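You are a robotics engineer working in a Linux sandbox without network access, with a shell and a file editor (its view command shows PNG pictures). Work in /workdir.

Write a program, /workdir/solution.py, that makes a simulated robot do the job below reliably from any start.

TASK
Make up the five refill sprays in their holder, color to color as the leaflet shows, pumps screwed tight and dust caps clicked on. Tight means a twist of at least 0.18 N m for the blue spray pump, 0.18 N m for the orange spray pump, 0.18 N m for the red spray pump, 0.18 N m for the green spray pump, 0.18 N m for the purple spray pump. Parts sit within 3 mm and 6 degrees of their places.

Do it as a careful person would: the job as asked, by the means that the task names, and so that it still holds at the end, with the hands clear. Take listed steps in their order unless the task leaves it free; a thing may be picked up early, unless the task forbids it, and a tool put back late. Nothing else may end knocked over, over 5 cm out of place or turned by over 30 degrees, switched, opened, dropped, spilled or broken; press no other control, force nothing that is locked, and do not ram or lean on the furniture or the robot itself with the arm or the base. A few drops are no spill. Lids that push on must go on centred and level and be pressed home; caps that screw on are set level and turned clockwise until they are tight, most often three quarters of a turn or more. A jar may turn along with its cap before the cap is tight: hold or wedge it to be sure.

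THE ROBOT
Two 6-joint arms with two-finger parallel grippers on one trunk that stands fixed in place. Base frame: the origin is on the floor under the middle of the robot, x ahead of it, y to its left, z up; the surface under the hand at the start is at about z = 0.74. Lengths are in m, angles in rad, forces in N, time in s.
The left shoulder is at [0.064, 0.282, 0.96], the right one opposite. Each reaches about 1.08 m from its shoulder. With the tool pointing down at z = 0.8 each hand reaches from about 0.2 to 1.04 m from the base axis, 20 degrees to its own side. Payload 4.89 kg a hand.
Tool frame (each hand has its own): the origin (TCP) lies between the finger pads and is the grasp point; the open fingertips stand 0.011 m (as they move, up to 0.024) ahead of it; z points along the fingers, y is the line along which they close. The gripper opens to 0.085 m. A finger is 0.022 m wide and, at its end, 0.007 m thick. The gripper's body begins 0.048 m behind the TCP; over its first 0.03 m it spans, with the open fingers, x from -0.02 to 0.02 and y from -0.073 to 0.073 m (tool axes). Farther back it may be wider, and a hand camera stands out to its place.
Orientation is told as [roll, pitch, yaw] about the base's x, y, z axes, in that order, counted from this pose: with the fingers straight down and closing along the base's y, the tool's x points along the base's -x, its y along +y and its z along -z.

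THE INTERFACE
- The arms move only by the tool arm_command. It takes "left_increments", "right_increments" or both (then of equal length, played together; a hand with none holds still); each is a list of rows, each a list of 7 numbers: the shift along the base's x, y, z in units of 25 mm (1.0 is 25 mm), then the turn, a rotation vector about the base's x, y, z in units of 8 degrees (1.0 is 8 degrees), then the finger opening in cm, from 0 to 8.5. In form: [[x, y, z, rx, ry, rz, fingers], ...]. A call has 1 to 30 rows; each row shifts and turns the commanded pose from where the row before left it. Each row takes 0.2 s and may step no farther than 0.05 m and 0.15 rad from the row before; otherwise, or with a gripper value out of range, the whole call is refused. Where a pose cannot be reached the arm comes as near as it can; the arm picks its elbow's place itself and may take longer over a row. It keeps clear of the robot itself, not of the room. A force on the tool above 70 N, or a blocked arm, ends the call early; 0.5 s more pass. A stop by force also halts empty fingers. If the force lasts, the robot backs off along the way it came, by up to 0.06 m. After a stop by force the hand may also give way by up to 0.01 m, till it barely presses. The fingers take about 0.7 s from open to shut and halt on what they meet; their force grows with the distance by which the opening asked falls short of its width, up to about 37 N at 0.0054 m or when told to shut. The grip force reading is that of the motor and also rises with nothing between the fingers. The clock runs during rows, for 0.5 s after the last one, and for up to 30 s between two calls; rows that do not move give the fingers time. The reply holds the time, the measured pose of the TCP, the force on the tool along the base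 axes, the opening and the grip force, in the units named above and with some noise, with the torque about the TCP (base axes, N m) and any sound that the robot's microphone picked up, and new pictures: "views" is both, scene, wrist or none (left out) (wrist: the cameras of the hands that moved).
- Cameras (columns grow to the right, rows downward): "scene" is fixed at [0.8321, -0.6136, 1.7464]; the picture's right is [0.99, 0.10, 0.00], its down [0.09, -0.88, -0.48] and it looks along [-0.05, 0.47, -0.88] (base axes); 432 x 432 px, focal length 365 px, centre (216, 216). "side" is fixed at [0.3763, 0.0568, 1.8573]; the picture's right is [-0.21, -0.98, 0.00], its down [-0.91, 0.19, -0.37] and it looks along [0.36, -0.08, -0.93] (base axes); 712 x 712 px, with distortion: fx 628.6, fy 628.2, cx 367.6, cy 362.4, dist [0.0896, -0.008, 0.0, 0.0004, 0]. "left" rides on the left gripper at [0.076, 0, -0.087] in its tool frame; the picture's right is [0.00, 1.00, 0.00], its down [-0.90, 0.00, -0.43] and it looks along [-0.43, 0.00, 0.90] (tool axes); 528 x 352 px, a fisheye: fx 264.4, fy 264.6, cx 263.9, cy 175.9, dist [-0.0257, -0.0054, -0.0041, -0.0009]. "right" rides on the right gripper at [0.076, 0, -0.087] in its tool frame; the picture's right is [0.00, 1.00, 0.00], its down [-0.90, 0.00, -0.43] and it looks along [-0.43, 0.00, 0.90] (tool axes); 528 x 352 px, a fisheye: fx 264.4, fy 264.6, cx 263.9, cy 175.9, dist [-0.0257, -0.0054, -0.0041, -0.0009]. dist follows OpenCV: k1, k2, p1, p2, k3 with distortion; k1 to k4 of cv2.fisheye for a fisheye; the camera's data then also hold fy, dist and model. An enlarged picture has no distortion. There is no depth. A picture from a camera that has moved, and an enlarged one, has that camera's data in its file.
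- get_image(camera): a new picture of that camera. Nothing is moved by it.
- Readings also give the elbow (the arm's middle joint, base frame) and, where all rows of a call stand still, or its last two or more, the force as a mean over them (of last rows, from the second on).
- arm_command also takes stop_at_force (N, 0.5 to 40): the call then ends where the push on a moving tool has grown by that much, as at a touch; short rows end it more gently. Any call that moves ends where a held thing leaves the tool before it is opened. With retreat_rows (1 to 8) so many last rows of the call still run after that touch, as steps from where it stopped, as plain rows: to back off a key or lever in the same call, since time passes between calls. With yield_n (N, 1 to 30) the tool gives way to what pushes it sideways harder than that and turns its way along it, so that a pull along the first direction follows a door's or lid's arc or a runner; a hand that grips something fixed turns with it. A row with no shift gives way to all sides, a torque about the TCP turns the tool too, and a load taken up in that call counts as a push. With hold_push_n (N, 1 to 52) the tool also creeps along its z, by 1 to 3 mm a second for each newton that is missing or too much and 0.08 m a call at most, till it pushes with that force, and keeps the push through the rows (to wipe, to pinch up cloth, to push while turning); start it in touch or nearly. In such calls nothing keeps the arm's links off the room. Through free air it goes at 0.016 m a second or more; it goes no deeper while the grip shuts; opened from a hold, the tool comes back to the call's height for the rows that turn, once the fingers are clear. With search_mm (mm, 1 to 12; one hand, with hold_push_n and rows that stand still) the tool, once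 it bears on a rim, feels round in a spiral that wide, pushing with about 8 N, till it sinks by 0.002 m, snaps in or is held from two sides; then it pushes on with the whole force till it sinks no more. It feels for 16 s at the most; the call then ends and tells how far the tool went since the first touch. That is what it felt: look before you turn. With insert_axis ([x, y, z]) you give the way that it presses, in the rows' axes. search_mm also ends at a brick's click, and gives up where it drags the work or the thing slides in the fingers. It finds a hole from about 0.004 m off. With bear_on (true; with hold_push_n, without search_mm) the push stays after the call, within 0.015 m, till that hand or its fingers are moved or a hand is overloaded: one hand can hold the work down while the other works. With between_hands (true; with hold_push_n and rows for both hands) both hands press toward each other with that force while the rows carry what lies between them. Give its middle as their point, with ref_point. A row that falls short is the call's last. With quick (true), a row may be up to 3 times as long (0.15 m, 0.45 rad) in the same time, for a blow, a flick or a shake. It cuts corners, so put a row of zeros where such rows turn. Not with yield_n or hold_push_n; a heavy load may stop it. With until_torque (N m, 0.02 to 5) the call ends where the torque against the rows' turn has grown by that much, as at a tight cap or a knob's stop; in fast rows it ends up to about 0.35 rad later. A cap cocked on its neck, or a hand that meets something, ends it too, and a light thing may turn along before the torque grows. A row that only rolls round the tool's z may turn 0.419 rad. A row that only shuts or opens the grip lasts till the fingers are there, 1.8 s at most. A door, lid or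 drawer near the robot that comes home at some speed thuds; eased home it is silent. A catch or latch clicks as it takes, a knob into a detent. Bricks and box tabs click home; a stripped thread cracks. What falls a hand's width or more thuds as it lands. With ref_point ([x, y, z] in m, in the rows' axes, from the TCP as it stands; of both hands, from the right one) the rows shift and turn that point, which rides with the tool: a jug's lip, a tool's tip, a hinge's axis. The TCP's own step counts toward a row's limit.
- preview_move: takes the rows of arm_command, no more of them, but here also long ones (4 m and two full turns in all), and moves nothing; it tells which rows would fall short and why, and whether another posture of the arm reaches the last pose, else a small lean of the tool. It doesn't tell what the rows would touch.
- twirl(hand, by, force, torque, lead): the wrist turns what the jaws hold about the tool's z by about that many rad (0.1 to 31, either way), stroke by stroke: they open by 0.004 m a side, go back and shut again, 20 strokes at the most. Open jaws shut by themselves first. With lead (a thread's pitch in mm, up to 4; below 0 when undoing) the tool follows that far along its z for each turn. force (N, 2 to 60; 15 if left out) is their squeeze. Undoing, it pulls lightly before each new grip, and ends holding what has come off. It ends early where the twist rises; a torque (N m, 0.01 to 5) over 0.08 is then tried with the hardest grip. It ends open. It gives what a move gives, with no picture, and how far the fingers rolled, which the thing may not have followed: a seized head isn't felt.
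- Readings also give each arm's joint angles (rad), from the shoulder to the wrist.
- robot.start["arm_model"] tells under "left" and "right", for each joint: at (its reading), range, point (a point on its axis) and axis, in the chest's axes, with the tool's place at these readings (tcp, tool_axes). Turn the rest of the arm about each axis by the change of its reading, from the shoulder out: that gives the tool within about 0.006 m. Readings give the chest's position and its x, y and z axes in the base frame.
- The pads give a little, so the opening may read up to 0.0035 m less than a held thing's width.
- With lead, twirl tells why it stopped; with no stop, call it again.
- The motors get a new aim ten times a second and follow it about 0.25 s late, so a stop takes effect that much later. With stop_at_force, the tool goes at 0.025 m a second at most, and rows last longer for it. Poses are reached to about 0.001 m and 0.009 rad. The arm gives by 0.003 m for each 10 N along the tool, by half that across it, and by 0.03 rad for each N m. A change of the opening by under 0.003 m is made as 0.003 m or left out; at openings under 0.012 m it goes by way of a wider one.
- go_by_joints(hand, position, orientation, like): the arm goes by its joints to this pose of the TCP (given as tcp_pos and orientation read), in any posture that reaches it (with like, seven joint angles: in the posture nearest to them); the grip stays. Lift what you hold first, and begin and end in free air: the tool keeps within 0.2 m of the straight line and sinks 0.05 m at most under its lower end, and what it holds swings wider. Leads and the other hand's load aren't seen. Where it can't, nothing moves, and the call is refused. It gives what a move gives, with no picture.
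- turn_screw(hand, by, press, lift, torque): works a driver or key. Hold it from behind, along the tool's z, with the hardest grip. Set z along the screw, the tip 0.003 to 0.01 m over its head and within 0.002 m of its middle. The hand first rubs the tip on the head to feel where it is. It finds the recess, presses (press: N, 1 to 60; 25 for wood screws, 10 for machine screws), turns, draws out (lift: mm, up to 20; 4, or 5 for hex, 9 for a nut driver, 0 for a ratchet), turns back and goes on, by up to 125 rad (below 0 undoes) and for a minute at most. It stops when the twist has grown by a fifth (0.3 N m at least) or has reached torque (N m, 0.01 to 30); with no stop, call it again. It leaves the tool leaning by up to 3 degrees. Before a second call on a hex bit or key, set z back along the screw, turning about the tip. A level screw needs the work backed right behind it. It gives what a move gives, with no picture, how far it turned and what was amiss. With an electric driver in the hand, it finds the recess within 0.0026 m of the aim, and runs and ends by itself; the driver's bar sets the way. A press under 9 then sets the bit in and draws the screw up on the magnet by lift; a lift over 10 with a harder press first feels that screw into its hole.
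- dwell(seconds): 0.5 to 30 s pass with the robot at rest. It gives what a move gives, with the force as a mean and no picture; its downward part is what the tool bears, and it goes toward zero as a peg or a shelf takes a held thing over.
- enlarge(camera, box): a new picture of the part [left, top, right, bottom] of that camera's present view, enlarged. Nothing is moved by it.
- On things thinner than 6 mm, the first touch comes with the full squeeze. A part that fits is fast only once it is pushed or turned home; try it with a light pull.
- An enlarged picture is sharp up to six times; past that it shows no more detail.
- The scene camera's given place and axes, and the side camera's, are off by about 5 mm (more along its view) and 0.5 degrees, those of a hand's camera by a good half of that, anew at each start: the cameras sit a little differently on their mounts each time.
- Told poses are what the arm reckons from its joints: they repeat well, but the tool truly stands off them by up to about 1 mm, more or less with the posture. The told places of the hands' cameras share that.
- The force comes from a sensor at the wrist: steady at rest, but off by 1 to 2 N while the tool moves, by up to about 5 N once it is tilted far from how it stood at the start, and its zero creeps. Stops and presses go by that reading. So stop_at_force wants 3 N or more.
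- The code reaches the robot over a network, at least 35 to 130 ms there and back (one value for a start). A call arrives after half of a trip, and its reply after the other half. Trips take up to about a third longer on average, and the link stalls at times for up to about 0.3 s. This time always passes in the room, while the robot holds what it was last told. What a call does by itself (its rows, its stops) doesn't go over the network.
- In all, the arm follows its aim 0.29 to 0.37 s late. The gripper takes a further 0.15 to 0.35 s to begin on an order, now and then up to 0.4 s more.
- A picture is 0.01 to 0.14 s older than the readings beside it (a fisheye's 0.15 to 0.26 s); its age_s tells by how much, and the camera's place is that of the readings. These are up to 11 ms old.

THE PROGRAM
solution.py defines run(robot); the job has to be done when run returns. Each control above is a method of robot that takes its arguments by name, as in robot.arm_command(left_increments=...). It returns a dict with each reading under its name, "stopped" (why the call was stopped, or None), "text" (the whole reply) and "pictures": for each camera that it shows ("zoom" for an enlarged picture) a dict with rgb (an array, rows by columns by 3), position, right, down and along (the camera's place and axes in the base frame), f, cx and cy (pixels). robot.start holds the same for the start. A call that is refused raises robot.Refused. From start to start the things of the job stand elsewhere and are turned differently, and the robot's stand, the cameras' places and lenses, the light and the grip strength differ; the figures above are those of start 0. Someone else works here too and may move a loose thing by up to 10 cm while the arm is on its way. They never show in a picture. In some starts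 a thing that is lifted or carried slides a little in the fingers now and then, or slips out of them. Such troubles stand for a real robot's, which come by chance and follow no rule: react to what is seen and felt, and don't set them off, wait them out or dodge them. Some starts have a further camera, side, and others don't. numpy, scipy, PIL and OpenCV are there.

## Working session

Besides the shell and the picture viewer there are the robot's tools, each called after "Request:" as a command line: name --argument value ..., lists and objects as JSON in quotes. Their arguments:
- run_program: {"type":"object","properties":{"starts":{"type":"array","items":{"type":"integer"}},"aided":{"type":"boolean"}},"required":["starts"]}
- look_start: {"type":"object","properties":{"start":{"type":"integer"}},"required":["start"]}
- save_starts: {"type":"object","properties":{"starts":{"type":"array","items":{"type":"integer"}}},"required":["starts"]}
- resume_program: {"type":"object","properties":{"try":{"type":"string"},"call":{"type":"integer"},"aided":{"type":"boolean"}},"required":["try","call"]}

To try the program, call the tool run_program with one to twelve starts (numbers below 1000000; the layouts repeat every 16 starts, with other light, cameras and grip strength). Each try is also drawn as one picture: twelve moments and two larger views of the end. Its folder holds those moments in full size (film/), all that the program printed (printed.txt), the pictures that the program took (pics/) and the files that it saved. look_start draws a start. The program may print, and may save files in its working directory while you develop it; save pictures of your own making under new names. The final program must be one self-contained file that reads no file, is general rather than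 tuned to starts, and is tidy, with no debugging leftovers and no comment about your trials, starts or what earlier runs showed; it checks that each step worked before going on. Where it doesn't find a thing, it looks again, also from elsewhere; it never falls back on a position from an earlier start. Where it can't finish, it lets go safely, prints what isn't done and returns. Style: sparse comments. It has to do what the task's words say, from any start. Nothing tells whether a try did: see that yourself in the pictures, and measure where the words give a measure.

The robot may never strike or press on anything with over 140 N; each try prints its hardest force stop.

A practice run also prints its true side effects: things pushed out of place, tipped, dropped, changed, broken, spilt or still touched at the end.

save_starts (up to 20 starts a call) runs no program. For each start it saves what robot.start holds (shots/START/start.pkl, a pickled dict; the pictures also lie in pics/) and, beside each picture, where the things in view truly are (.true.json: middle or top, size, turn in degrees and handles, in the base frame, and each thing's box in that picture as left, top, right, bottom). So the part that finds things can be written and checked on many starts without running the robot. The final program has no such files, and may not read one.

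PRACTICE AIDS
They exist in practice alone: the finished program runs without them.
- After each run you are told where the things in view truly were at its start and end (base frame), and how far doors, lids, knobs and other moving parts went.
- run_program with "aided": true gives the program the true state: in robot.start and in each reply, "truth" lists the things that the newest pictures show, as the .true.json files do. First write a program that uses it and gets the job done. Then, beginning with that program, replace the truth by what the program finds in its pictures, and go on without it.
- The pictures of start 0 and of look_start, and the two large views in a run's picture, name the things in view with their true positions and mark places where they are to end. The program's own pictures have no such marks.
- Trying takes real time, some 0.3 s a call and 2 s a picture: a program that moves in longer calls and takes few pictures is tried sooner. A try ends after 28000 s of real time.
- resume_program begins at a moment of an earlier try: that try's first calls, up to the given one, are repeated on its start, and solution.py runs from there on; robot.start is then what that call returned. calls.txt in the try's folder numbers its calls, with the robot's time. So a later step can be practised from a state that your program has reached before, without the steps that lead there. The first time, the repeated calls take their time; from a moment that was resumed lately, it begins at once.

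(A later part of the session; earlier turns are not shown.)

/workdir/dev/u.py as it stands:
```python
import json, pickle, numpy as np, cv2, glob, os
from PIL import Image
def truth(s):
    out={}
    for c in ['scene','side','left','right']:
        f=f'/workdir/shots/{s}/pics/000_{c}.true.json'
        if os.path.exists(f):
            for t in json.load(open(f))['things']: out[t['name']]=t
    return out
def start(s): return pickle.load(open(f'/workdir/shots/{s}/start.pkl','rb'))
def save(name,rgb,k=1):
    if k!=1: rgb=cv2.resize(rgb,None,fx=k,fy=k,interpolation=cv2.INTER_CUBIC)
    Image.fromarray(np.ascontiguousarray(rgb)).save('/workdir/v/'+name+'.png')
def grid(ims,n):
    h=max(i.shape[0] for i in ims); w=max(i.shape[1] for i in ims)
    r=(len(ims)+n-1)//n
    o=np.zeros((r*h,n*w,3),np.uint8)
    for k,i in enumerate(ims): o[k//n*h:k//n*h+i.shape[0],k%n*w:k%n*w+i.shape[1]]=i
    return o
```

View /workdir/runs/002_start0/film.png

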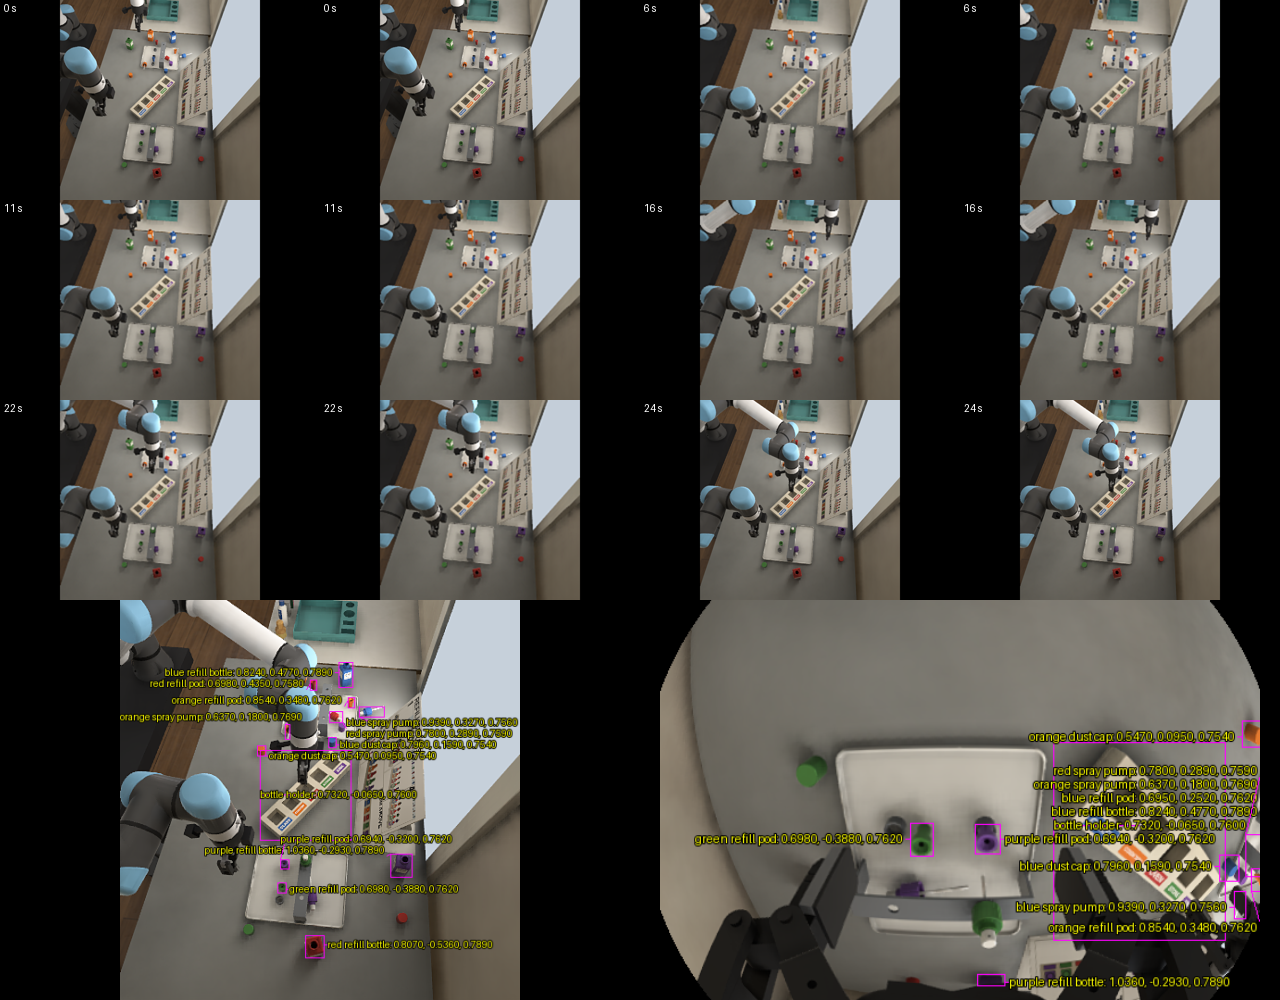

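```bash
cd /workdir/dev; cat >> u.py <<'E'
def ld(f): return np.array(Image.open(f).convert('RGB'))
E
python3 -c "
from u import *
d='/workdir/runs/002_start0/pics/'
save('a',grid([ld(d+'%03d_zoom.png'%i) for i in (5,6,7,8,9,10)],3))
save('b',grid([ld(d+f+'.png') for f in ('013_zoom','017_zoom','020_zoom','022_zoom','027_zoom','014_zoom','016_left','026_left','031_left')],3))
"; grep -n -A3 'row' ../runs/002_start0/printed.txt | cut -c1-400 | tail
```

```text
33:left hand would fall short: row 1 (row 1: joint 3 at its end (1 is at the shoulder); short by 0.388 m and 0.0 rad; no clear posture reaches the last pose from here)
34:{'stopped': None, 'text': 'every row is in reach', 'every row is in reach': '', 'truth': [{'name': 'bottle holder', 'centre': [0.732, -0.065, 0.76], 'size': [0.35, 0.09, 0.04], 'yaw': 55.0, 'tilt': 0, 'foot_top_z': [0.74, 0.78]}, {'name': 'blue refill bottle', 'centre': [0.824, 0.477, 0.789], 'size': [0.042, 0.042, 0.098], 'yaw': -152.0, 'tilt': 0, 'foot_top_z': [0.74, 0.838]}, {'name': 'blue r
```

View /workdir/v/a.png

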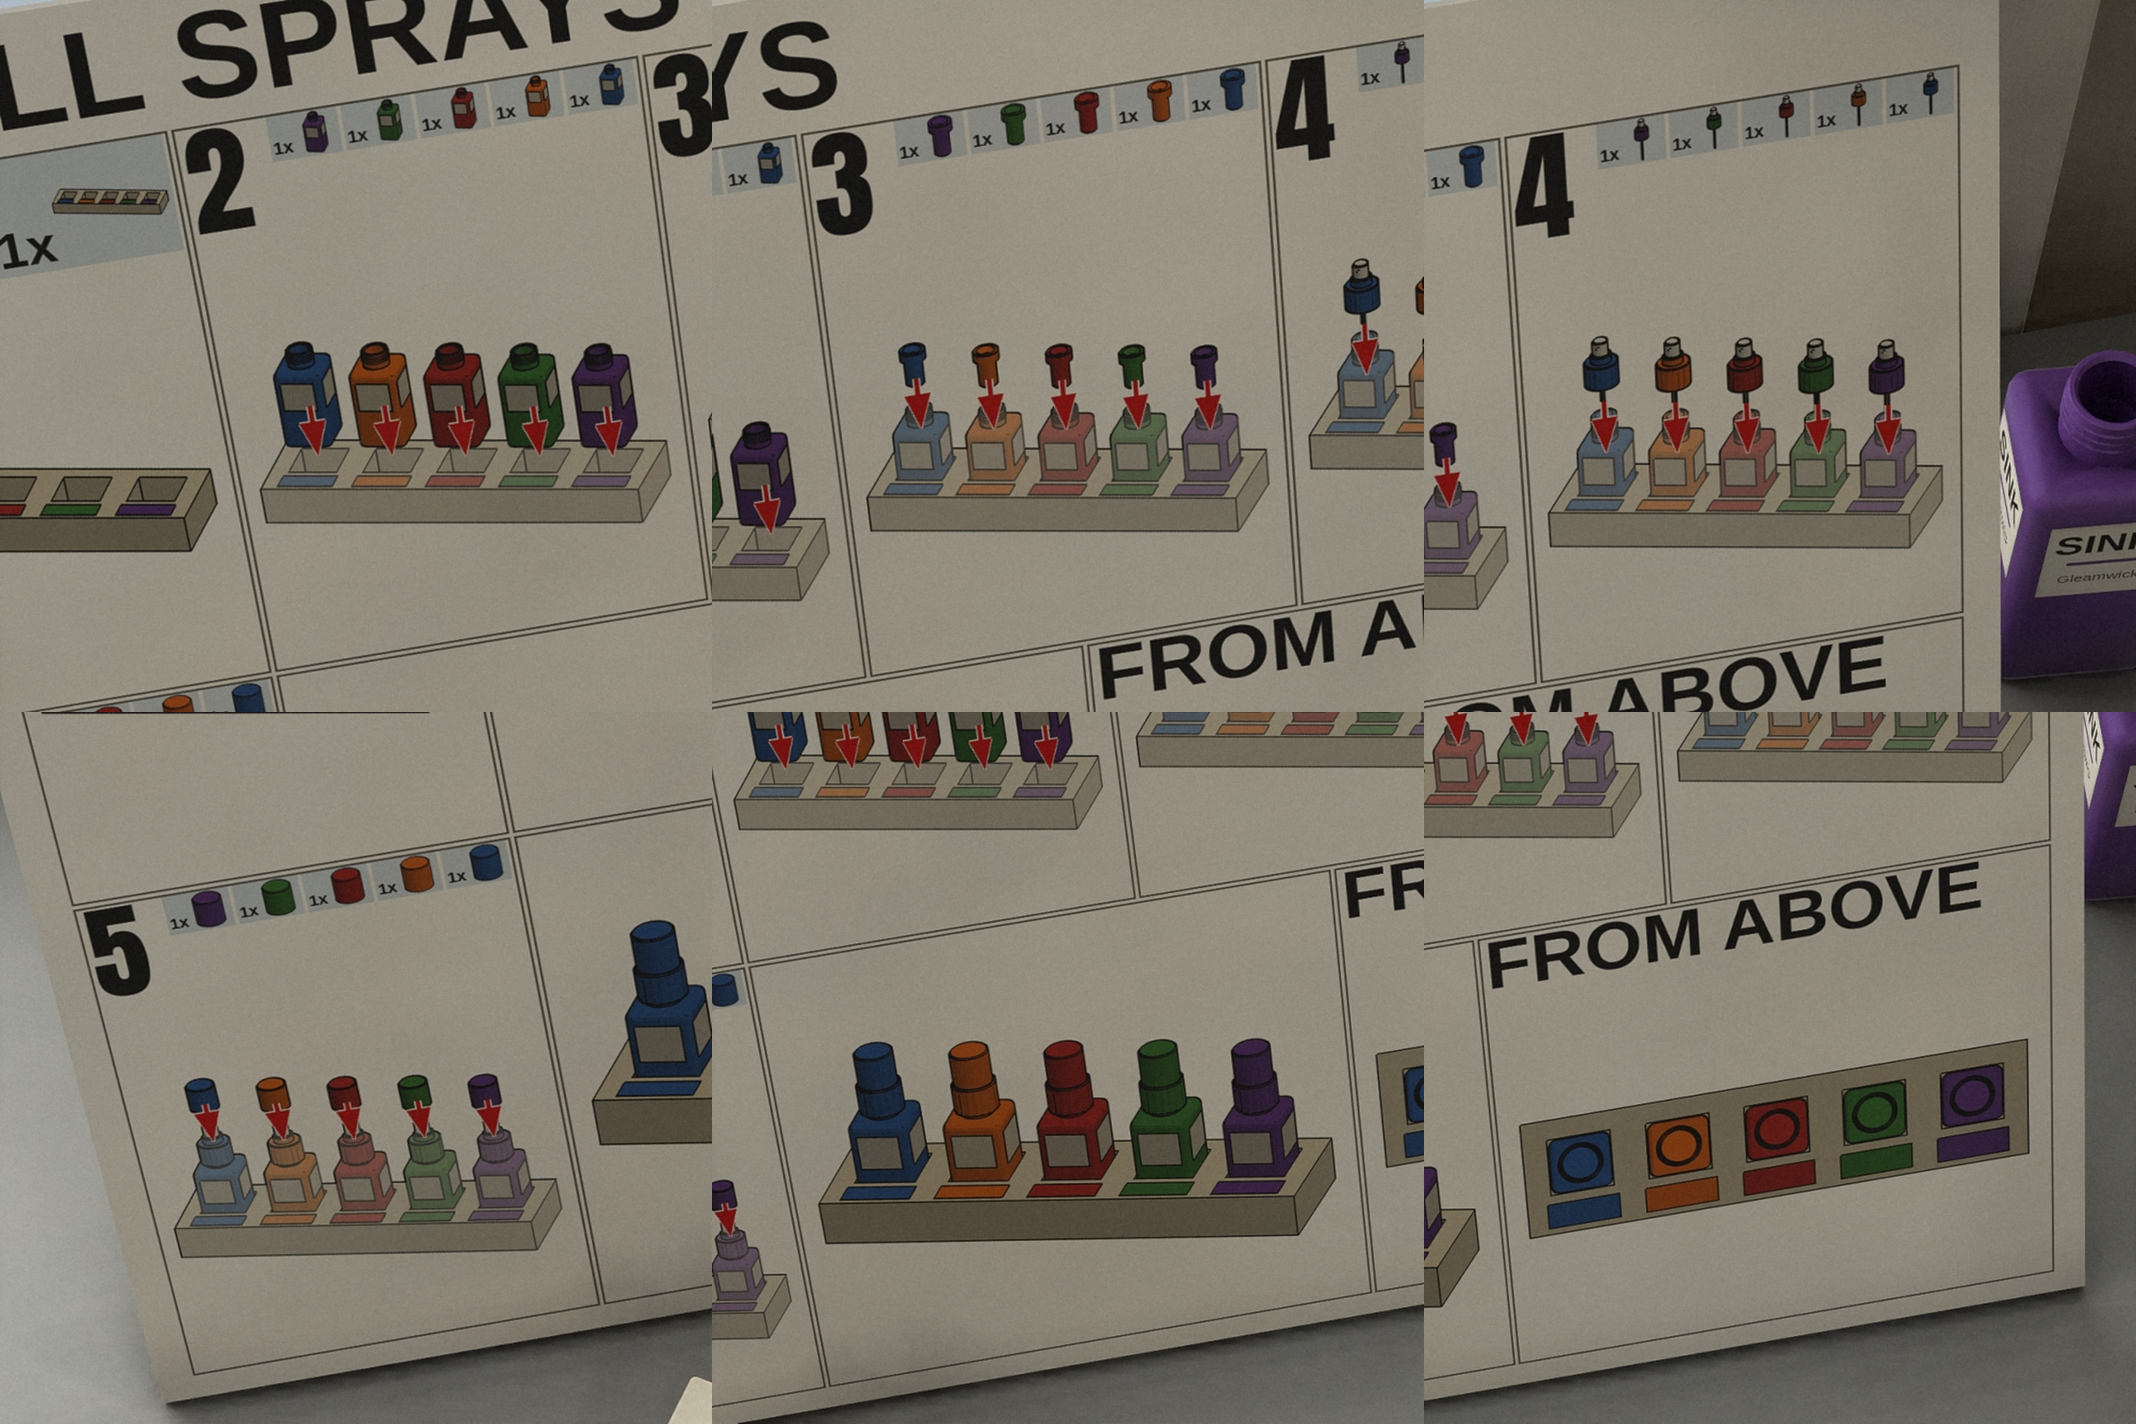

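View /workdir/v/b.png

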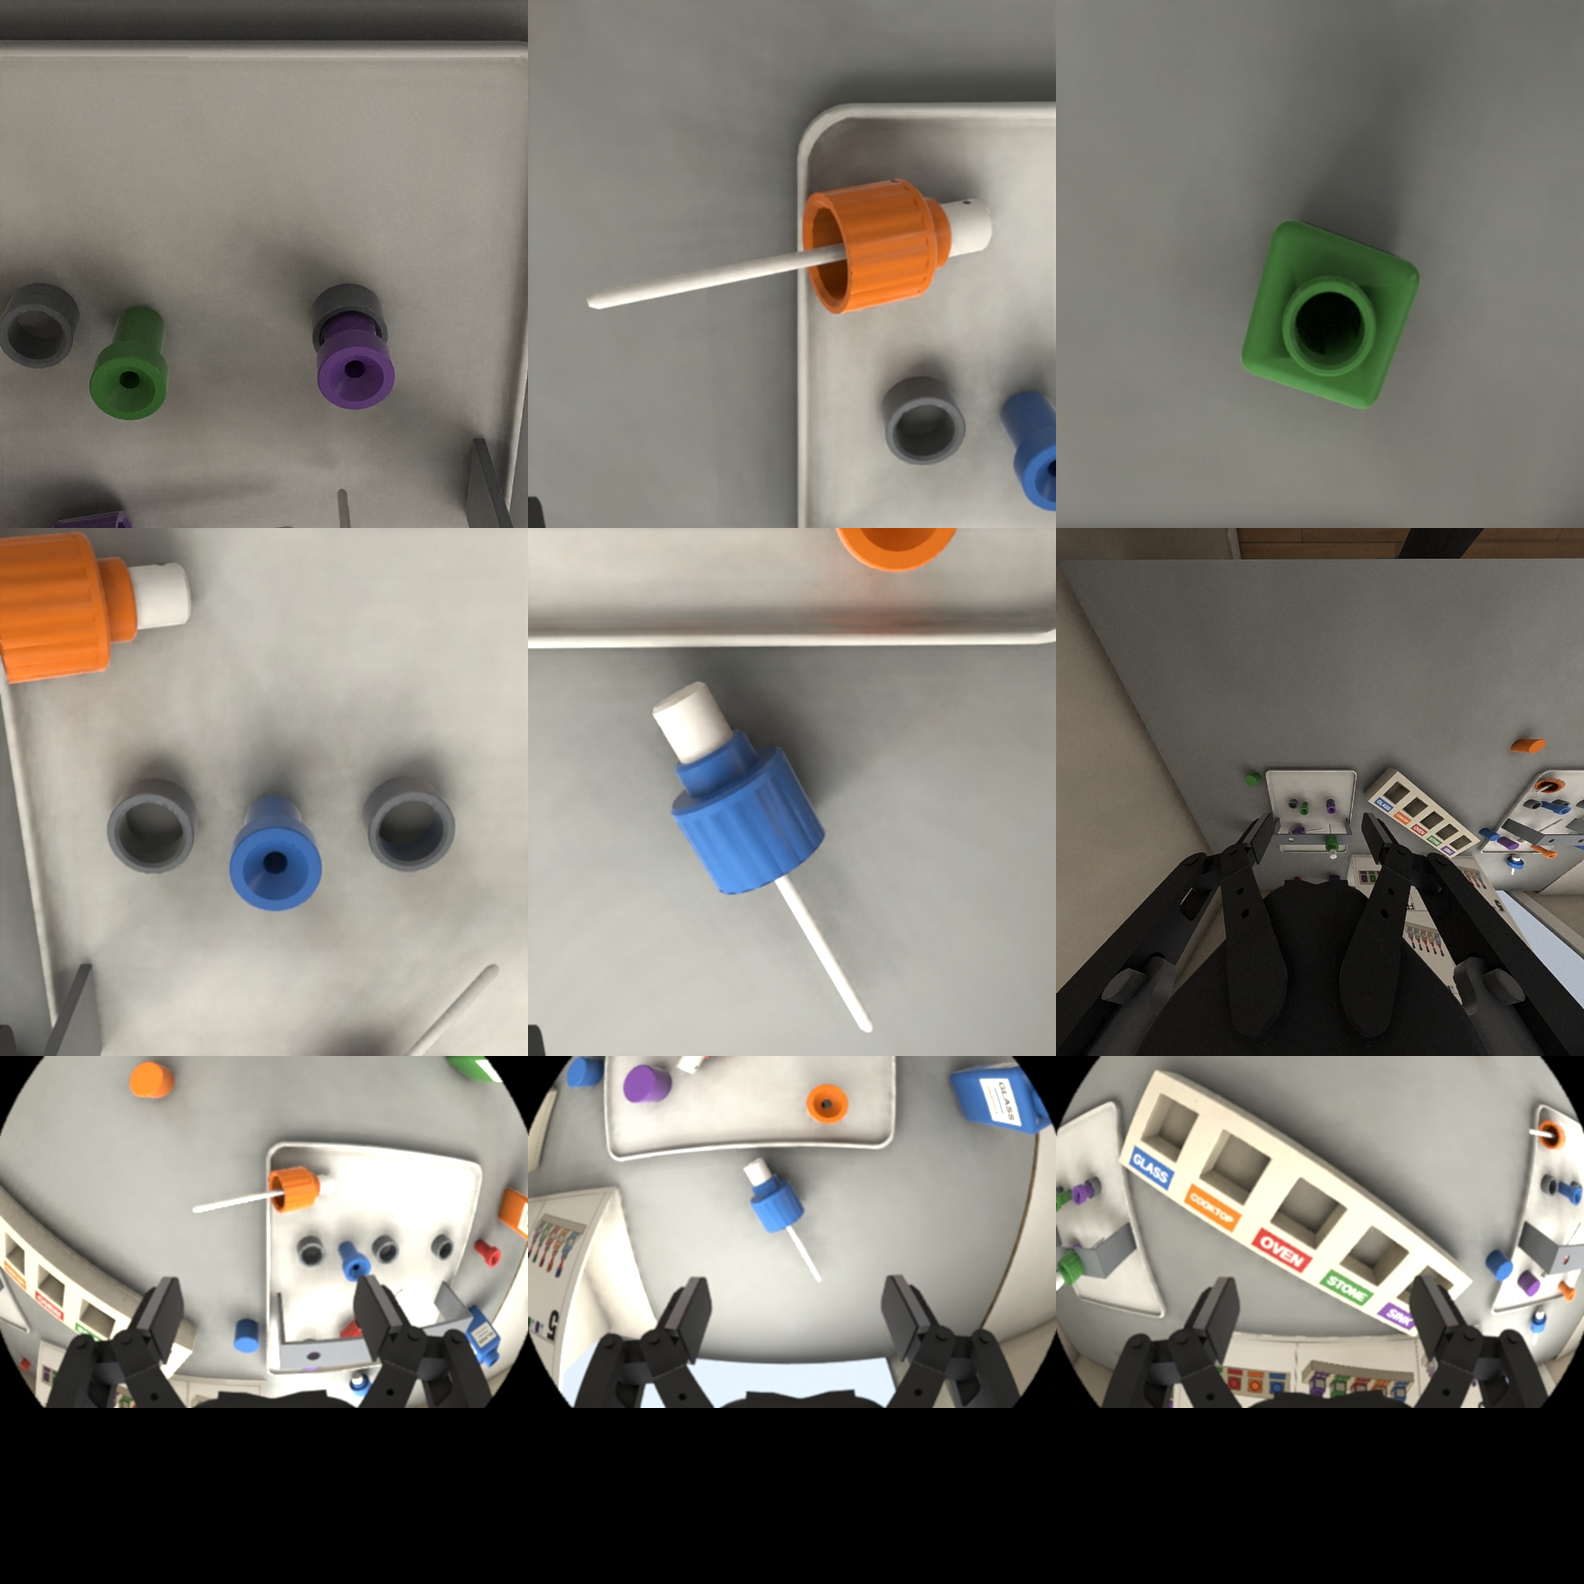

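```bash
cd /workdir; cat > dev/lib1.py <<'E'
import numpy as np, pickle, cv2
from scipy.spatial.transform import Rotation as Rot
R0=np.diag([-1.,1,-1])
def rot(o): return Rot.from_euler('xyz',o).as_matrix()@R0
def Rz(a): return Rot.from_rotvec([0,0,a]).as_matrix()
def Rv(v): return Rot.from_rotvec(v).as_matrix()
def project(c,P):
    d=np.asarray(P,float)-c['position']; x,y,z=d@c['right'],d@c['down'],d@c['along']
    if c.get('model')=='fisheye':
        r=np.hypot(x,y)+1e-12; th=np.arctan2(r,z); k=c['dist']
        s=th*(1+k[0]*th**2+k[1]*th**4+k[2]*th**6+k[3]*th**8)/r
    else: s=1/z
    return np.stack([c['cx']+c['f']*x*s,c['cy']+c.get('fy',c['f'])*y*s],-1)
class B:
    def __init__(s,robot):
        s.r=robot; s.last=robot.start; s.g={h:robot.start[h+'_grip_width'] for h in('left','right')}
        s.cmd={h:s.pose(h) for h in s.g}; s.log=[]
        s.mount={}
        for h in s.g:
            c=robot.start['pictures'][h]; p,R=s.pose(h)
            s.mount[h]=dict(c,position=R.T@(c['position']-p),right=R.T@c['right'],down=R.T@c['down'],along=R.T@c['along'])
    def pose(s,h): return np.array(s.last[h+'_tcp_pos']),rot(s.last[h+'_orientation'])
    def cam(s,h):
        p,R=s.pose(h); m=s.mount[h]
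        return dict(m,position=p+R@m['position'],right=R@m['right'],down=R@m['down'],along=R@m['along'])
    def move(s,h,p=None,R=None,g=None,step=.04,n=None,still=1,**k):
        p0,Ra=s.cmd[h]
        p=p0 if p is None else np.array(p,float); R=Ra if R is None else R
        if g is not None: s.g[h]=g
        d=p-p0; w=Rot.from_matrix(R@Ra.T).as_rotvec()
        n=n or int(max(1,np.ceil(np.linalg.norm(d)/step),np.ceil(np.linalg.norm(w)/.14)))
        row=list(d/n/.025)+list(np.degrees(w)/n/8)+[min(8.5,s.g[h]*100)]
        rows=[row]*n+[[0]*6+row[-1:]]*still
        s.cmd[h]=(p,R)
        while rows:
            s.last=s.r.arm_command(**{h+'_increments':rows[:30]},**k); rows=rows[30:]
            if s.last['stopped']:
                print('STOP',s.last['stopped']); s.cmd[h]=s.pose(h); break
        q,Q=s.pose(h)
        print(h,'t',s.last['t'],'at',q,'err',np.round((q-p)*1000,1),np.round(Rot.from_matrix(Q@R.T).as_rotvec(),3),'F',s.last[h+'_force'],'M',s.last[h+'_moment'],'w',s.last[h+'_grip_width'],s.last[h+'_finger_force'],{k:v for k,v in s.last.items() if not k.startswith(('left','right','chest')) and k not in('t','text','truth','pictures','stopped')})
        return s.last
    def zoom(s,h,P,rad,tag=''):
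        c=s.cam(h); u=project(c,P); r=c['f']*rad/np.linalg.norm(np.array(P)-c['position'])
        box=[int(max(0,u[0]-r)),int(max(0,u[1]-r)),int(min(528,u[0]+r)),int(min(352,u[1]+r))]
        try: z=s.r.enlarge(camera=h,box=box)['pictures']['zoom']
        except s.r.Refused as e: print('refused',box,e); return
        s.log.append(dict(z,tag=tag,hand=h,pose=s.pose(h),box=box,w=s.last[h+'_grip_width'],q=s.last[h+'_joint angles'])); return z
    def pic(s,h,tag=''):
        z=s.r.get_image(camera=h)['pictures'][h]
        s.log.append(dict(z,tag=tag,hand=h,pose=s.pose(h))); return z
    def dump(s,name='log.pkl'): pickle.dump(s.log,open(name,'wb'))
E
cd dev; python3 -c "
from u import *
for k,v in truth(14).items(): print(k,v['centre'],v['yaw'],v['tilt'])
"; cd ..
cat dev/lib1.py > solution.py; cat >> solution.py <<'E'
def run(robot):
    b=B(robot)
    T={t['name']:np.array(t['centre']) for t in robot.start['truth']}
    h='left'
    b.move('right',[.45,-.5,1.1],R0)
    b.move(h,[.6,.2,1.0],R0)
    def view(P,tag,rad,dist,tilt,yaw):
        R=Rz(yaw)@Rv([0,-tilt,0])@R0
        d=np.array([-.2,0,.98])
        p=P-R@(d*dist+np.array([.076,0,-.087]))
        p[2]=max(p[2],.87)
        b.move(h,p,R); b.zoom(h,P,rad,tag)
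    for n,rad,dist in (('green refill bottle',.065,.22),('red refill pod',.03,.19),('orange spray pump',.06,.2),('orange dust cap',.03,.19)):
        for tilt,yaw in ((0,0),(.0,1.5),(0,-1.5),(.75,0),(.75,.7)):
            if T[n][0]>.9 and yaw<0: continue
            view(T[n],n,rad,dist,tilt,yaw)
            if tilt>0 and yaw==0: b.pic(h,n)
        b.move(h,b.cmd[h][0]+[0,0,.08],R0)
    b.move(h,[.6,.2,1.05],R0)
    # gripper seen from the other hand
    b.move(h,[.6,.12,.95],R0)
    R=Rz(1.57)@Rv([0,-.9,0])@R0
    b.move('right',[.6,-.25,1.1],Rz(1.57)@R0)
    b.move('right',[.6,-.2,1.15],R)
    b.zoom('right',[.6,.12,1.05],.16,'grip')
    b.move(h,None,Rz(1.57)@R0)
    b.zoom('right',[.6,.12,1.05],.16,'grip')
    b.zoom('right',[.6,.12,.99],.09,'grip')
    b.move(h,g=.04,n=5)
    b.zoom('right',[.6,.12,.99],.09,'grip')
    b.pic('right','grip')
    b.log.append(dict(tag='other',pose=b.pose(h)))
    b.dump()
E
```

```text
bottle holder [0.779, -0.033, 0.76] -87.0 0
blue refill bottle [0.615, 0.072, 0.789] -74.0 0
blue refill pod [0.751, 0.321, 0.762] -96.0 0
orange refill bottle [0.786, 0.465, 0.789] 102.0 0
orange refill pod [0.897, 0.037, 0.758] -85.0 0
red refill bottle [0.886, -0.328, 0.793] -71.0 0
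red refill pod [0.694, 0.298, 0.762] 111.0 0
green refill bottle [0.491, 0.341, 0.789] 155.0 0
green refill pod [0.744, -0.42, 0.762] -90.0 0
purple refill bottle [0.586, -0.127, 0.789] -46.0 0
purple refill pod [0.777, -0.363, 0.762] -25.0 0
blue spray pump [0.898, 0.392, 0.76] -75.0 90
blue dust cap [0.883, 0.244, 0.758] 108.0 0
orange spray pump [0.949, 0.25, 0.755] -39.0 90
orange dust cap [0.965, 0.362, 0.754] -141.0 0
red spray pump [0.759, 0.362, 0.76] -58.0 90
```

Request:
run_program --starts '[14]' --aided true

```text
start 14: the program ran to its end; ended at 88 s after 57 calls; force stops 0; side effects: none; picture: runs/003_start14/film.png
truly, at the start (base frame, m): bottle holder middle [0.779, -0.033, 0.76], turned -87.0 degrees; blue refill bottle middle [0.615, 0.072, 0.789], turned -74.0 degrees; blue refill pod middle [0.751, 0.321, 0.762], turned -96.0 degrees; orange refill bottle middle [0.786, 0.465, 0.789], turned 102.0 degrees; orange refill pod middle [0.897, 0.037, 0.758], turned -85.0 degrees; red refill bottle middle [0.886, -0.328, 0.793], turned -71.0 degrees; red refill pod middle [0.694, 0.298, 0.762], turned 111.0 degrees; green refill bottle middle [0.491, 0.341, 0.789], turned 155.0 degrees; green refill pod middle [0.744, -0.42, 0.762], turned -90.0 degrees; purple refill bottle middle [0.586, -0.127, 0.789], turned -46.0 degrees; purple refill pod middle [0.777, -0.363, 0.762], turned -25.0 degrees; blue spray pump middle [0.898, 0.392, 0.76], turned -75.0 degrees; blue dust cap middle [0.883, 0.244, 0.758], turned 108.0 degrees; orange spray pump middle [0.949, 0.25, 0.755], turned -39.0 degrees; orange dust cap middle [0.965, 0.362, 0.754], turned -141.0 degrees; red spray pump middle [0.759, 0.362, 0.76], turned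 -58.0 degrees
truly, at the end (base frame, m): bottle holder middle [0.779, -0.033, 0.76], turned -87.0 degrees; blue refill bottle middle [0.615, 0.072, 0.789], turned -74.0 degrees; blue refill pod middle [0.751, 0.321, 0.762], turned -96.0 degrees; orange refill bottle middle [0.786, 0.465, 0.789], turned 102.0 degrees; orange refill pod middle [0.897, 0.037, 0.758], turned -85.0 degrees; red refill bottle middle [0.886, -0.328, 0.793], turned -71.0 degrees; red refill pod middle [0.694, 0.298, 0.762], turned 111.0 degrees; green refill bottle middle [0.491, 0.341, 0.789], turned 155.0 degrees; green refill pod middle [0.744, -0.42, 0.762], turned -90.0 degrees; purple refill bottle middle [0.586, -0.127, 0.789], turned -46.0 degrees; purple refill pod middle [0.777, -0.363, 0.762], turned -25.0 degrees; blue spray pump middle [0.898, 0.392, 0.76], turned -75.0 degrees; blue dust cap middle [0.883, 0.244, 0.758], turned 108.0 degrees; orange spray pump middle [0.949, 0.25, 0.755], turned -39.0 degrees; orange dust cap middle [0.965, 0.362, 0.754], turned -141.0 degrees; red spray pump middle [0.759, 0.362, 0.76], turned -58.0 degrees
 0.146 -0.258] F [-1.3, -0.8, -1.1] M [0.2, -0.13, -0.03] w 0.0851 0.0 {}
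left t 42.5 at [0.6765 0.2673 0.9521] err [13.  -5.1  2.1] [-0.106  0.108 -0.255] F [-0.6, 0.6, 0.1] M [-0.09, -0.09, 0.02] w 0.0851 0.0 {}
left t 45.0 at [0.9257 0.2506 0.8891] err [-59.3   0.6  19.1] [-0.107  0.104 -0.256] F [0.2, 0.7, 0.2] M [-0.1, 0.01, 0.02] w 0.0851 0.0 {}
left t 48.3 at [0.8926 0.2864 0.8899] err [-58.9   0.5  19.9] [-0.115 -0.094 -0.26 ] F [0.0, 0.6, -0.4] M [-0.07, 0.0, -0.02] w 0.0851 0.1 {}
left t 51.8 at [0.8422 0.2507 0.8895] err [-58.8   0.7  19.5] [ 0.103  0.101 -0.259] F [-0.6, 1.2, 0.1] M [-0.08, -0.02, -0.14] w 0.0851 0.0 {}
left t 54.0 at [0.8536 0.2198 0.8895] err [-58.7   0.7  19.5] [ 0.011  0.146 -0.263] F [-1.6, -0.1, -1.4] M [0.12, -0.2, -0.08] w 0.0851 0.1 {}
left t 56.7 at [0.8538 0.2197 0.9695] err [-58.5   0.6  19.5] [-0.103  0.103 -0.257] F [-0.7, 0.5, -0.2] M [-0.08, -0.12, 0.03] w 0.0851 0.1 {}
left t 58.6 at [0.936  0.3535 0.8938] err [-67.   -8.5  23.8] [-0.103  0.102 -0.258] F [-0.8, 0.5, -0.2] M [-0.08, -0.14, 0.03] w 0.0851 0.1 {}
left t 61.9 at [0.9007 0.3903 0.8942] err [-67.   -9.6  24.2] [-0.107 -0.1   -0.255] F [-0.1, 0.5, -0.3] M [-0.05, -0.04, 0.0] w 0.0851 0.0 {}
left t 65.4 at [0.8587 0.3523 0.8947] err [-66.5  -9.7  24.7] [ 0.104  0.105 -0.26 ] F [0.2, 0.2, -0.6] M [0.04, 0.0, -0.06] w 0.0851 0.1 {}
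left t 67.8 at [0.8686 0.3266 0.8943] err [-65.9  -9.8  24.3] [ 0.016  0.143 -0.262] F [-1.2, -0.1, -0.6] M [0.09, -0.1, -0.07] w 0.0851 0.0 {}
left t 70.5 at [0.8684 0.3267 0.9745] err [-66.1  -9.7  24.5] [-0.1    0.099 -0.26 ] F [0.2, 0.3, -0.5] M [-0.05, 0.02, 0.0] w 0.0851 0.0 {}
left t 73.5 at [0.5331 0.1909 1.0739] err [-66.9  -9.1  23.9] [-0.1    0.098 -0.26 ] F [0.6, 0.4, -0.5] M [-0.06, 0.09, 0.01] w 0.0851 0.1 {}
left t 75.3 at [0.5335 0.1107 0.9743] err [-66.5  -9.3  24.3] [-0.1   0.1  -0.26] F [0.4, 0.9, -0.4] M [-0.14, 0.04, 0.02] w 0.0851 0.0 {}
right t 78.7 at [ 0.6001 -0.2502  1.1001] err [ 0.1 -0.2  0.1] [-0.004  0.003 -0.001] F [-0.3, 0.0, 0.4] M [-0.02, -0.06, -0.01] w 0.0851 0.1 {}
right t 81.1 at [ 0.6001 -0.2015  1.1497] err [ 0.1 -1.5 -0.3] [-0.001 -0.003 -0.002] F [2.3, -0.4, 2.5] M [-0.21, 0.19, 0.24] w 0.0851 0.1 {}
left t 84.6 at [0.5339 0.111  0.9738] err [-66.1  -9.   23.8] [-0.1   -0.101 -0.258] F [-0.1, 0.1, -0.6] M [-0.01, -0.03, -0.02] w 0.0851 0.0 {}
left t 87.8 at [0.5339 0.111  0.9737] err [-66.1  -9.   23.7] [-0.101 -0.102 -0.26 ] F [-0.1, 0.6, -0.8] M [-0.08, -0.02, -0.02] w 0.0403 0.1 {}
```

```bash
cd /workdir; ls runs/* | head -30; cut -c1-220 runs/*start14/printed.txt
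```

```text
runs/002_start0:
calls.txt
film
film.png
pics
printed.txt
solution.py

runs/003_start14:
calls.txt
film
film.png
log.pkl
pics
printed.txt
solution.py
right t 2.4 at [ 0.4495 -0.5001  1.0999] err [-0.5 -0.1 -0.1] [ 0.    -0.002  0.002] F [0.2, -0.1, 0.4] M [0.03, 0.01, 0.0] w 0.0851 0.0 {}
left t 3.8 at [0.5997 0.1995 1.    ] err [-0.3 -0.5  0. ] [-0.002 -0.002 -0.   ] F [-0.8, 0.7, -0.7] M [-0.09, -0.11, 0.0] w 0.0851 0.1 {}
left t 5.8 at [0.523  0.3404 0.9176] err [ 0.  -0.6  0. ] [-0.002 -0.002 -0.   ] F [0.1, 0.5, -0.5] M [-0.07, 0.01, 0.0] w 0.0851 0.0 {}
left t 9.1 at [0.4932 0.3725 0.9173] err [-0.1 -0.4 -0.3] [-0.002 -0.002 -0.001] F [-0.5, -0.5, -0.2] M [0.09, -0.07, 0.0] w 0.0851 0.0 {}
left t 14.6 at [0.4932 0.3083 0.918 ] err [-0.1 -0.8  0.4] [ 0.004 -0.004 -0.003] F [-0.5, 0.6, 0.1] M [-0.07, -0.07, 0.01] w 0.0851 0.0 {}
left t 17.8 at [0.4391 0.3354 0.9069] err [12.3 -5.6  2. ] [ 0.103  0.112 -0.262] F [-1.0, 0.2, -1.3] M [0.02, -0.21, -0.06] w 0.0851 0.1 {}
left t 20.0 at [0.4541 0.2941 0.9075] err [12.2 -5.5  2.6] [ 0.004  0.148 -0.257] F [0.0, 0.7, -0.6] M [0.0, 0.04, -0.09] w 0.0851 0.1 {}
left t 22.6 at [0.4534 0.2937 0.9874] err [11.5 -5.9  2.5] [-0.106  0.106 -0.256] F [-0.7, 0.5, -0.3] M [-0.1, -0.12, 0.03] w 0.0851 0.0 {}
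left t 25.2 at [0.7444 0.2917 0.8718] err [12.4 -6.3  1.8] [-0.104  0.113 -0.256] F [-0.3, 0.1, -0.3] M [-0.04, -0.05, 0.02] w 0.0851 0.0 {}
left t 28.6 at [0.7094 0.3298 0.872 ] err [12.7 -6.1  2. ] [-0.121 -0.093 -0.258] F [0.2, 0.5, -0.4] M [-0.06, 0.02, -0.03] w 0.0851 0.0 {}
left t 34.0 at [0.7096 0.2553 0.8723] err [12.9 -4.8  2.3] [ 0.099  0.111 -0.26 ] F [-0.4, -0.4, -0.3] M [0.06, -0.04, 0.0] w 0.0851 0.1 {}
left t 37.6 at [0.6672 0.2935 0.8722] err [13.  -4.5  2.2] [ 0.095  0.109 -0.26 ] F [-0.7, 0.4, 0.0] M [0.03, -0.05, -0.07] w 0.0851 0.1 {}
left t 39.8 at [0.6766 0.2679 0.8723] err [13.1 -4.5  2.3] [ 0.006  0.146 -0.258] F [-1.3, -0.8, -1.1] M [0.2, -0.13, -0.03] w 0.0851 0.0 {}
left t 42.5 at [0.6765 0.2673 0.9521] err [13.  -5.1  2.1] [-0.106  0.108 -0.255] F [-0.6, 0.6, 0.1] M [-0.09, -0.09, 0.02] w 0.0851 0.0 {}
left t 45.0 at [0.9257 0.2506 0.8891] err [-59.3   0.6  19.1] [-0.107  0.104 -0.256] F [0.2, 0.7, 0.2] M [-0.1, 0.01, 0.02] w 0.0851 0.0 {}
left t 48.3 at [0.8926 0.2864 0.8899] err [-58.9   0.5  19.9] [-0.115 -0.094 -0.26 ] F [0.0, 0.6, -0.4] M [-0.07, 0.0, -0.02] w 0.0851 0.1 {}
left t 51.8 at [0.8422 0.2507 0.8895] err [-58.8   0.7  19.5] [ 0.103  0.101 -0.259] F [-0.6, 1.2, 0.1] M [-0.08, -0.02, -0.14] w 0.0851 0.0 {}
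left t 54.0 at [0.8536 0.2198 0.8895] err [-58.7   0.7  19.5] [ 0.011  0.146 -0.263] F [-1.6, -0.1, -1.4] M [0.12, -0.2, -0.08] w 0.0851 0.1 {}
left t 56.7 at [0.8538 0.2197 0.9695] err [-58.5   0.6  19.5] [-0.103  0.103 -0.257] F [-0.7, 0.5, -0.2] M [-0.08, -0.12, 0.03] w 0.0851 0.1 {}
left t 58.6 at [0.936  0.3535 0.8938] err [-67.   -8.5  23.8] [-0.103  0.102 -0.258] F [-0.8, 0.5, -0.2] M [-0.08, -0.14, 0.03] w 0.0851 0.1 {}
left t 61.9 at [0.9007 0.3903 0.8942] err [-67.   -9.6  24.2] [-0.107 -0.1   -0.255] F [-0.1, 0.5, -0.3] M [-0.05, -0.04, 0.0] w 0.0851 0.0 {}
left t 65.4 at [0.8587 0.3523 0.8947] err [-66.5  -9.7  24.7] [ 0.104  0.105 -0.26 ] F [0.2, 0.2, -0.6] M [0.04, 0.0, -0.06] w 0.0851 0.1 {}
left t 67.8 at [0.8686 0.3266 0.8943] err [-65.9  -9.8  24.3] [ 0.016  0.143 -0.262] F [-1.2, -0.1, -0.6] M [0.09, -0.1, -0.07] w 0.0851 0.0 {}
left t 70.5 at [0.8684 0.3267 0.9745] err [-66.1  -9.7  24.5] [-0.1    0.099 -0.26 ] F [0.2, 0.3, -0.5] M [-0.05, 0.02, 0.0] w 0.0851 0.0 {}
left t 73.5 at [0.5331 0.1909 1.0739] err [-66.9  -9.1  23.9] [-0.1    0.098 -0.26 ] F [0.6, 0.4, -0.5] M [-0.06, 0.09, 0.01] w 0.0851 0.1 {}
left t 75.3 at [0.5335 0.1107 0.9743] err [-66.5  -9.3  24.3] [-0.1   0.1  -0.26] F [0.4, 0.9, -0.4] M [-0.14, 0.04, 0.02] w 0.0851 0.0 {}
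right t 78.7 at [ 0.6001 -0.2502  1.1001] err [ 0.1 -0.2  0.1] [-0.004  0.003 -0.001] F [-0.3, 0.0, 0.4] M [-0.02, -0.06, -0.01] w 0.0851 0.1 {}
right t 81.1 at [ 0.6001 -0.2015  1.1497] err [ 0.1 -1.5 -0.3] [-0.001 -0.003 -0.002] F [2.3, -0.4, 2.5] M [-0.21, 0.19, 0.24] w 0.0851 0.1 {}
left t 84.6 at [0.5339 0.111  0.9738] err [-66.1  -9.   23.8] [-0.1   -0.101 -0.258] F [-0.1, 0.1, -0.6] M [-0.01, -0.03, -0.02] w 0.0851 0.0 {}
left t 87.8 at [0.5339 0.111  0.9737] err [-66.1  -9.   23.7] [-0.101 -0.102 -0.26 ] F [-0.1, 0.6, -0.8] M [-0.08, -0.02, -0.02] w 0.0403 0.1 {}
```

```bash
cd /workdir/dev; python3 -c "
from u import *
L=pickle.load(open('/workdir/runs/003_start14/log.pkl','rb'))
Z=[l for l in L if 'box' in l]
save('a',grid([cv2.resize(l['rgb'],(352,352),interpolation=cv2.INTER_AREA) for l in Z[:20]],5))
save('b',grid([l['rgb'] for l in Z[20:]],2))
for l in Z: print(l['tag'],l['box'],l['f'],l['cx'],l['cy'],l['q'])
"
```

```text
green refill bottle [186, 32, 342, 188] 766.5 263.6 489.1 [-0.12, 0.066, 0.0, 2.114, 2.182, 1.569, -0.12]
green refill bottle [185, 33, 341, 189] 767.7 267.1 486.1 [-0.204, -0.014, 0.0, 2.199, 2.185, 1.569, 1.295]
green refill bottle [185, 32, 340, 188] 771.7 268.9 490.8 [-0.051, 0.012, 0.0, 2.171, 2.187, 1.574, -1.553]
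green refill bottle [195, 34, 353, 192] 757.6 227.2 479.1 [-0.316, -0.222, 0.0, 2.78, 3.136, 1.302, -0.531]
green refill bottle [206, 38, 360, 193] 774.0 194.2 475.3 [0.229, 0.017, 0.0, 2.545, 3.042, 1.998, 0.532]
red refill pod [233, 66, 310, 144] 1610.7 213.2 722.7 [-0.038, 0.656, 0.0, 1.374, 1.901, 1.487, -0.3]
red refill pod [246, 87, 323, 163] 1714.9 120.6 611.9 [-0.12, 0.494, 0.0, 1.702, 2.255, 1.431, 1.124]
red refill pod [212, 80, 288, 156] 1698.0 360.0 656.1 [0.086, 0.607, 0.0, 1.459, 1.962, 1.676, -1.669]
red refill pod [225, 59, 307, 140] 1532.0 250.1 736.7 [-0.065, 0.429, 0.0, 2.178, 3.229, 1.44, -0.314]
red refill pod [237, 62, 317, 142] 1552.7 179.0 728.4 [0.182, 0.501, 0.0, 1.998, 3.002, 1.977, 0.485]
orange spray pump [221, 117, 350, 246] 1017.8 172.1 239.9 [0.014, 1.333, 0.0, 0.031, 1.248, 1.478, -0.246]
orange spray pump [145, 75, 274, 203] 947.8 489.6 418.7 [-0.038, 0.895, 0.0, 0.944, 1.913, 1.443, 1.206]
orange spray pump [219, 76, 337, 193] 1095.4 198.4 452.3 [0.023, 0.691, 0.0, 1.614, 2.944, 1.497, -0.248]
orange spray pump [179, 76, 298, 195] 1077.2 380.2 447.0 [0.204, 0.791, 0.0, 1.384, 2.67, 1.991, 0.501]
orange dust cap [264, 151, 328, 214] 1969.7 17.4 213.0 [-0.099, 1.328, 0.0, 0.026, 1.234, 1.494, -0.361]
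orange dust cap [177, 115, 239, 178] 1969.7 700.8 496.6 [-0.164, 0.89, 0.0, 0.937, 1.894, 1.438, 1.086]
orange dust cap [258, 99, 316, 157] 1969.7 83.3 633.9 [-0.134, 0.682, 0.0, 1.609, 2.911, 1.407, -0.377]
orange dust cap [213, 103, 272, 161] 1969.7 430.3 602.2 [0.052, 0.759, 0.0, 1.449, 2.761, 1.92, 0.356]
grip [170, 84, 359, 274] 665.4 261.9 254.3 [-0.197, 0.091, 0.0, 1.632, 1.485, 0.695, -1.88]
grip [169, 84, 359, 274] 662.5 263.6 254.3 [-0.195, 0.091, 0.0, 1.632, 1.485, 0.696, -1.88]
grip [212, 94, 315, 197] 1289.4 265.8 421.1 [-0.195, 0.091, 0.0, 1.632, 1.485, 0.696, -1.88]
grip [212, 94, 315, 197] 1289.4 265.8 421.1 [-0.195, 0.091, 0.0, 1.632, 1.485, 0.696, -1.88]
```

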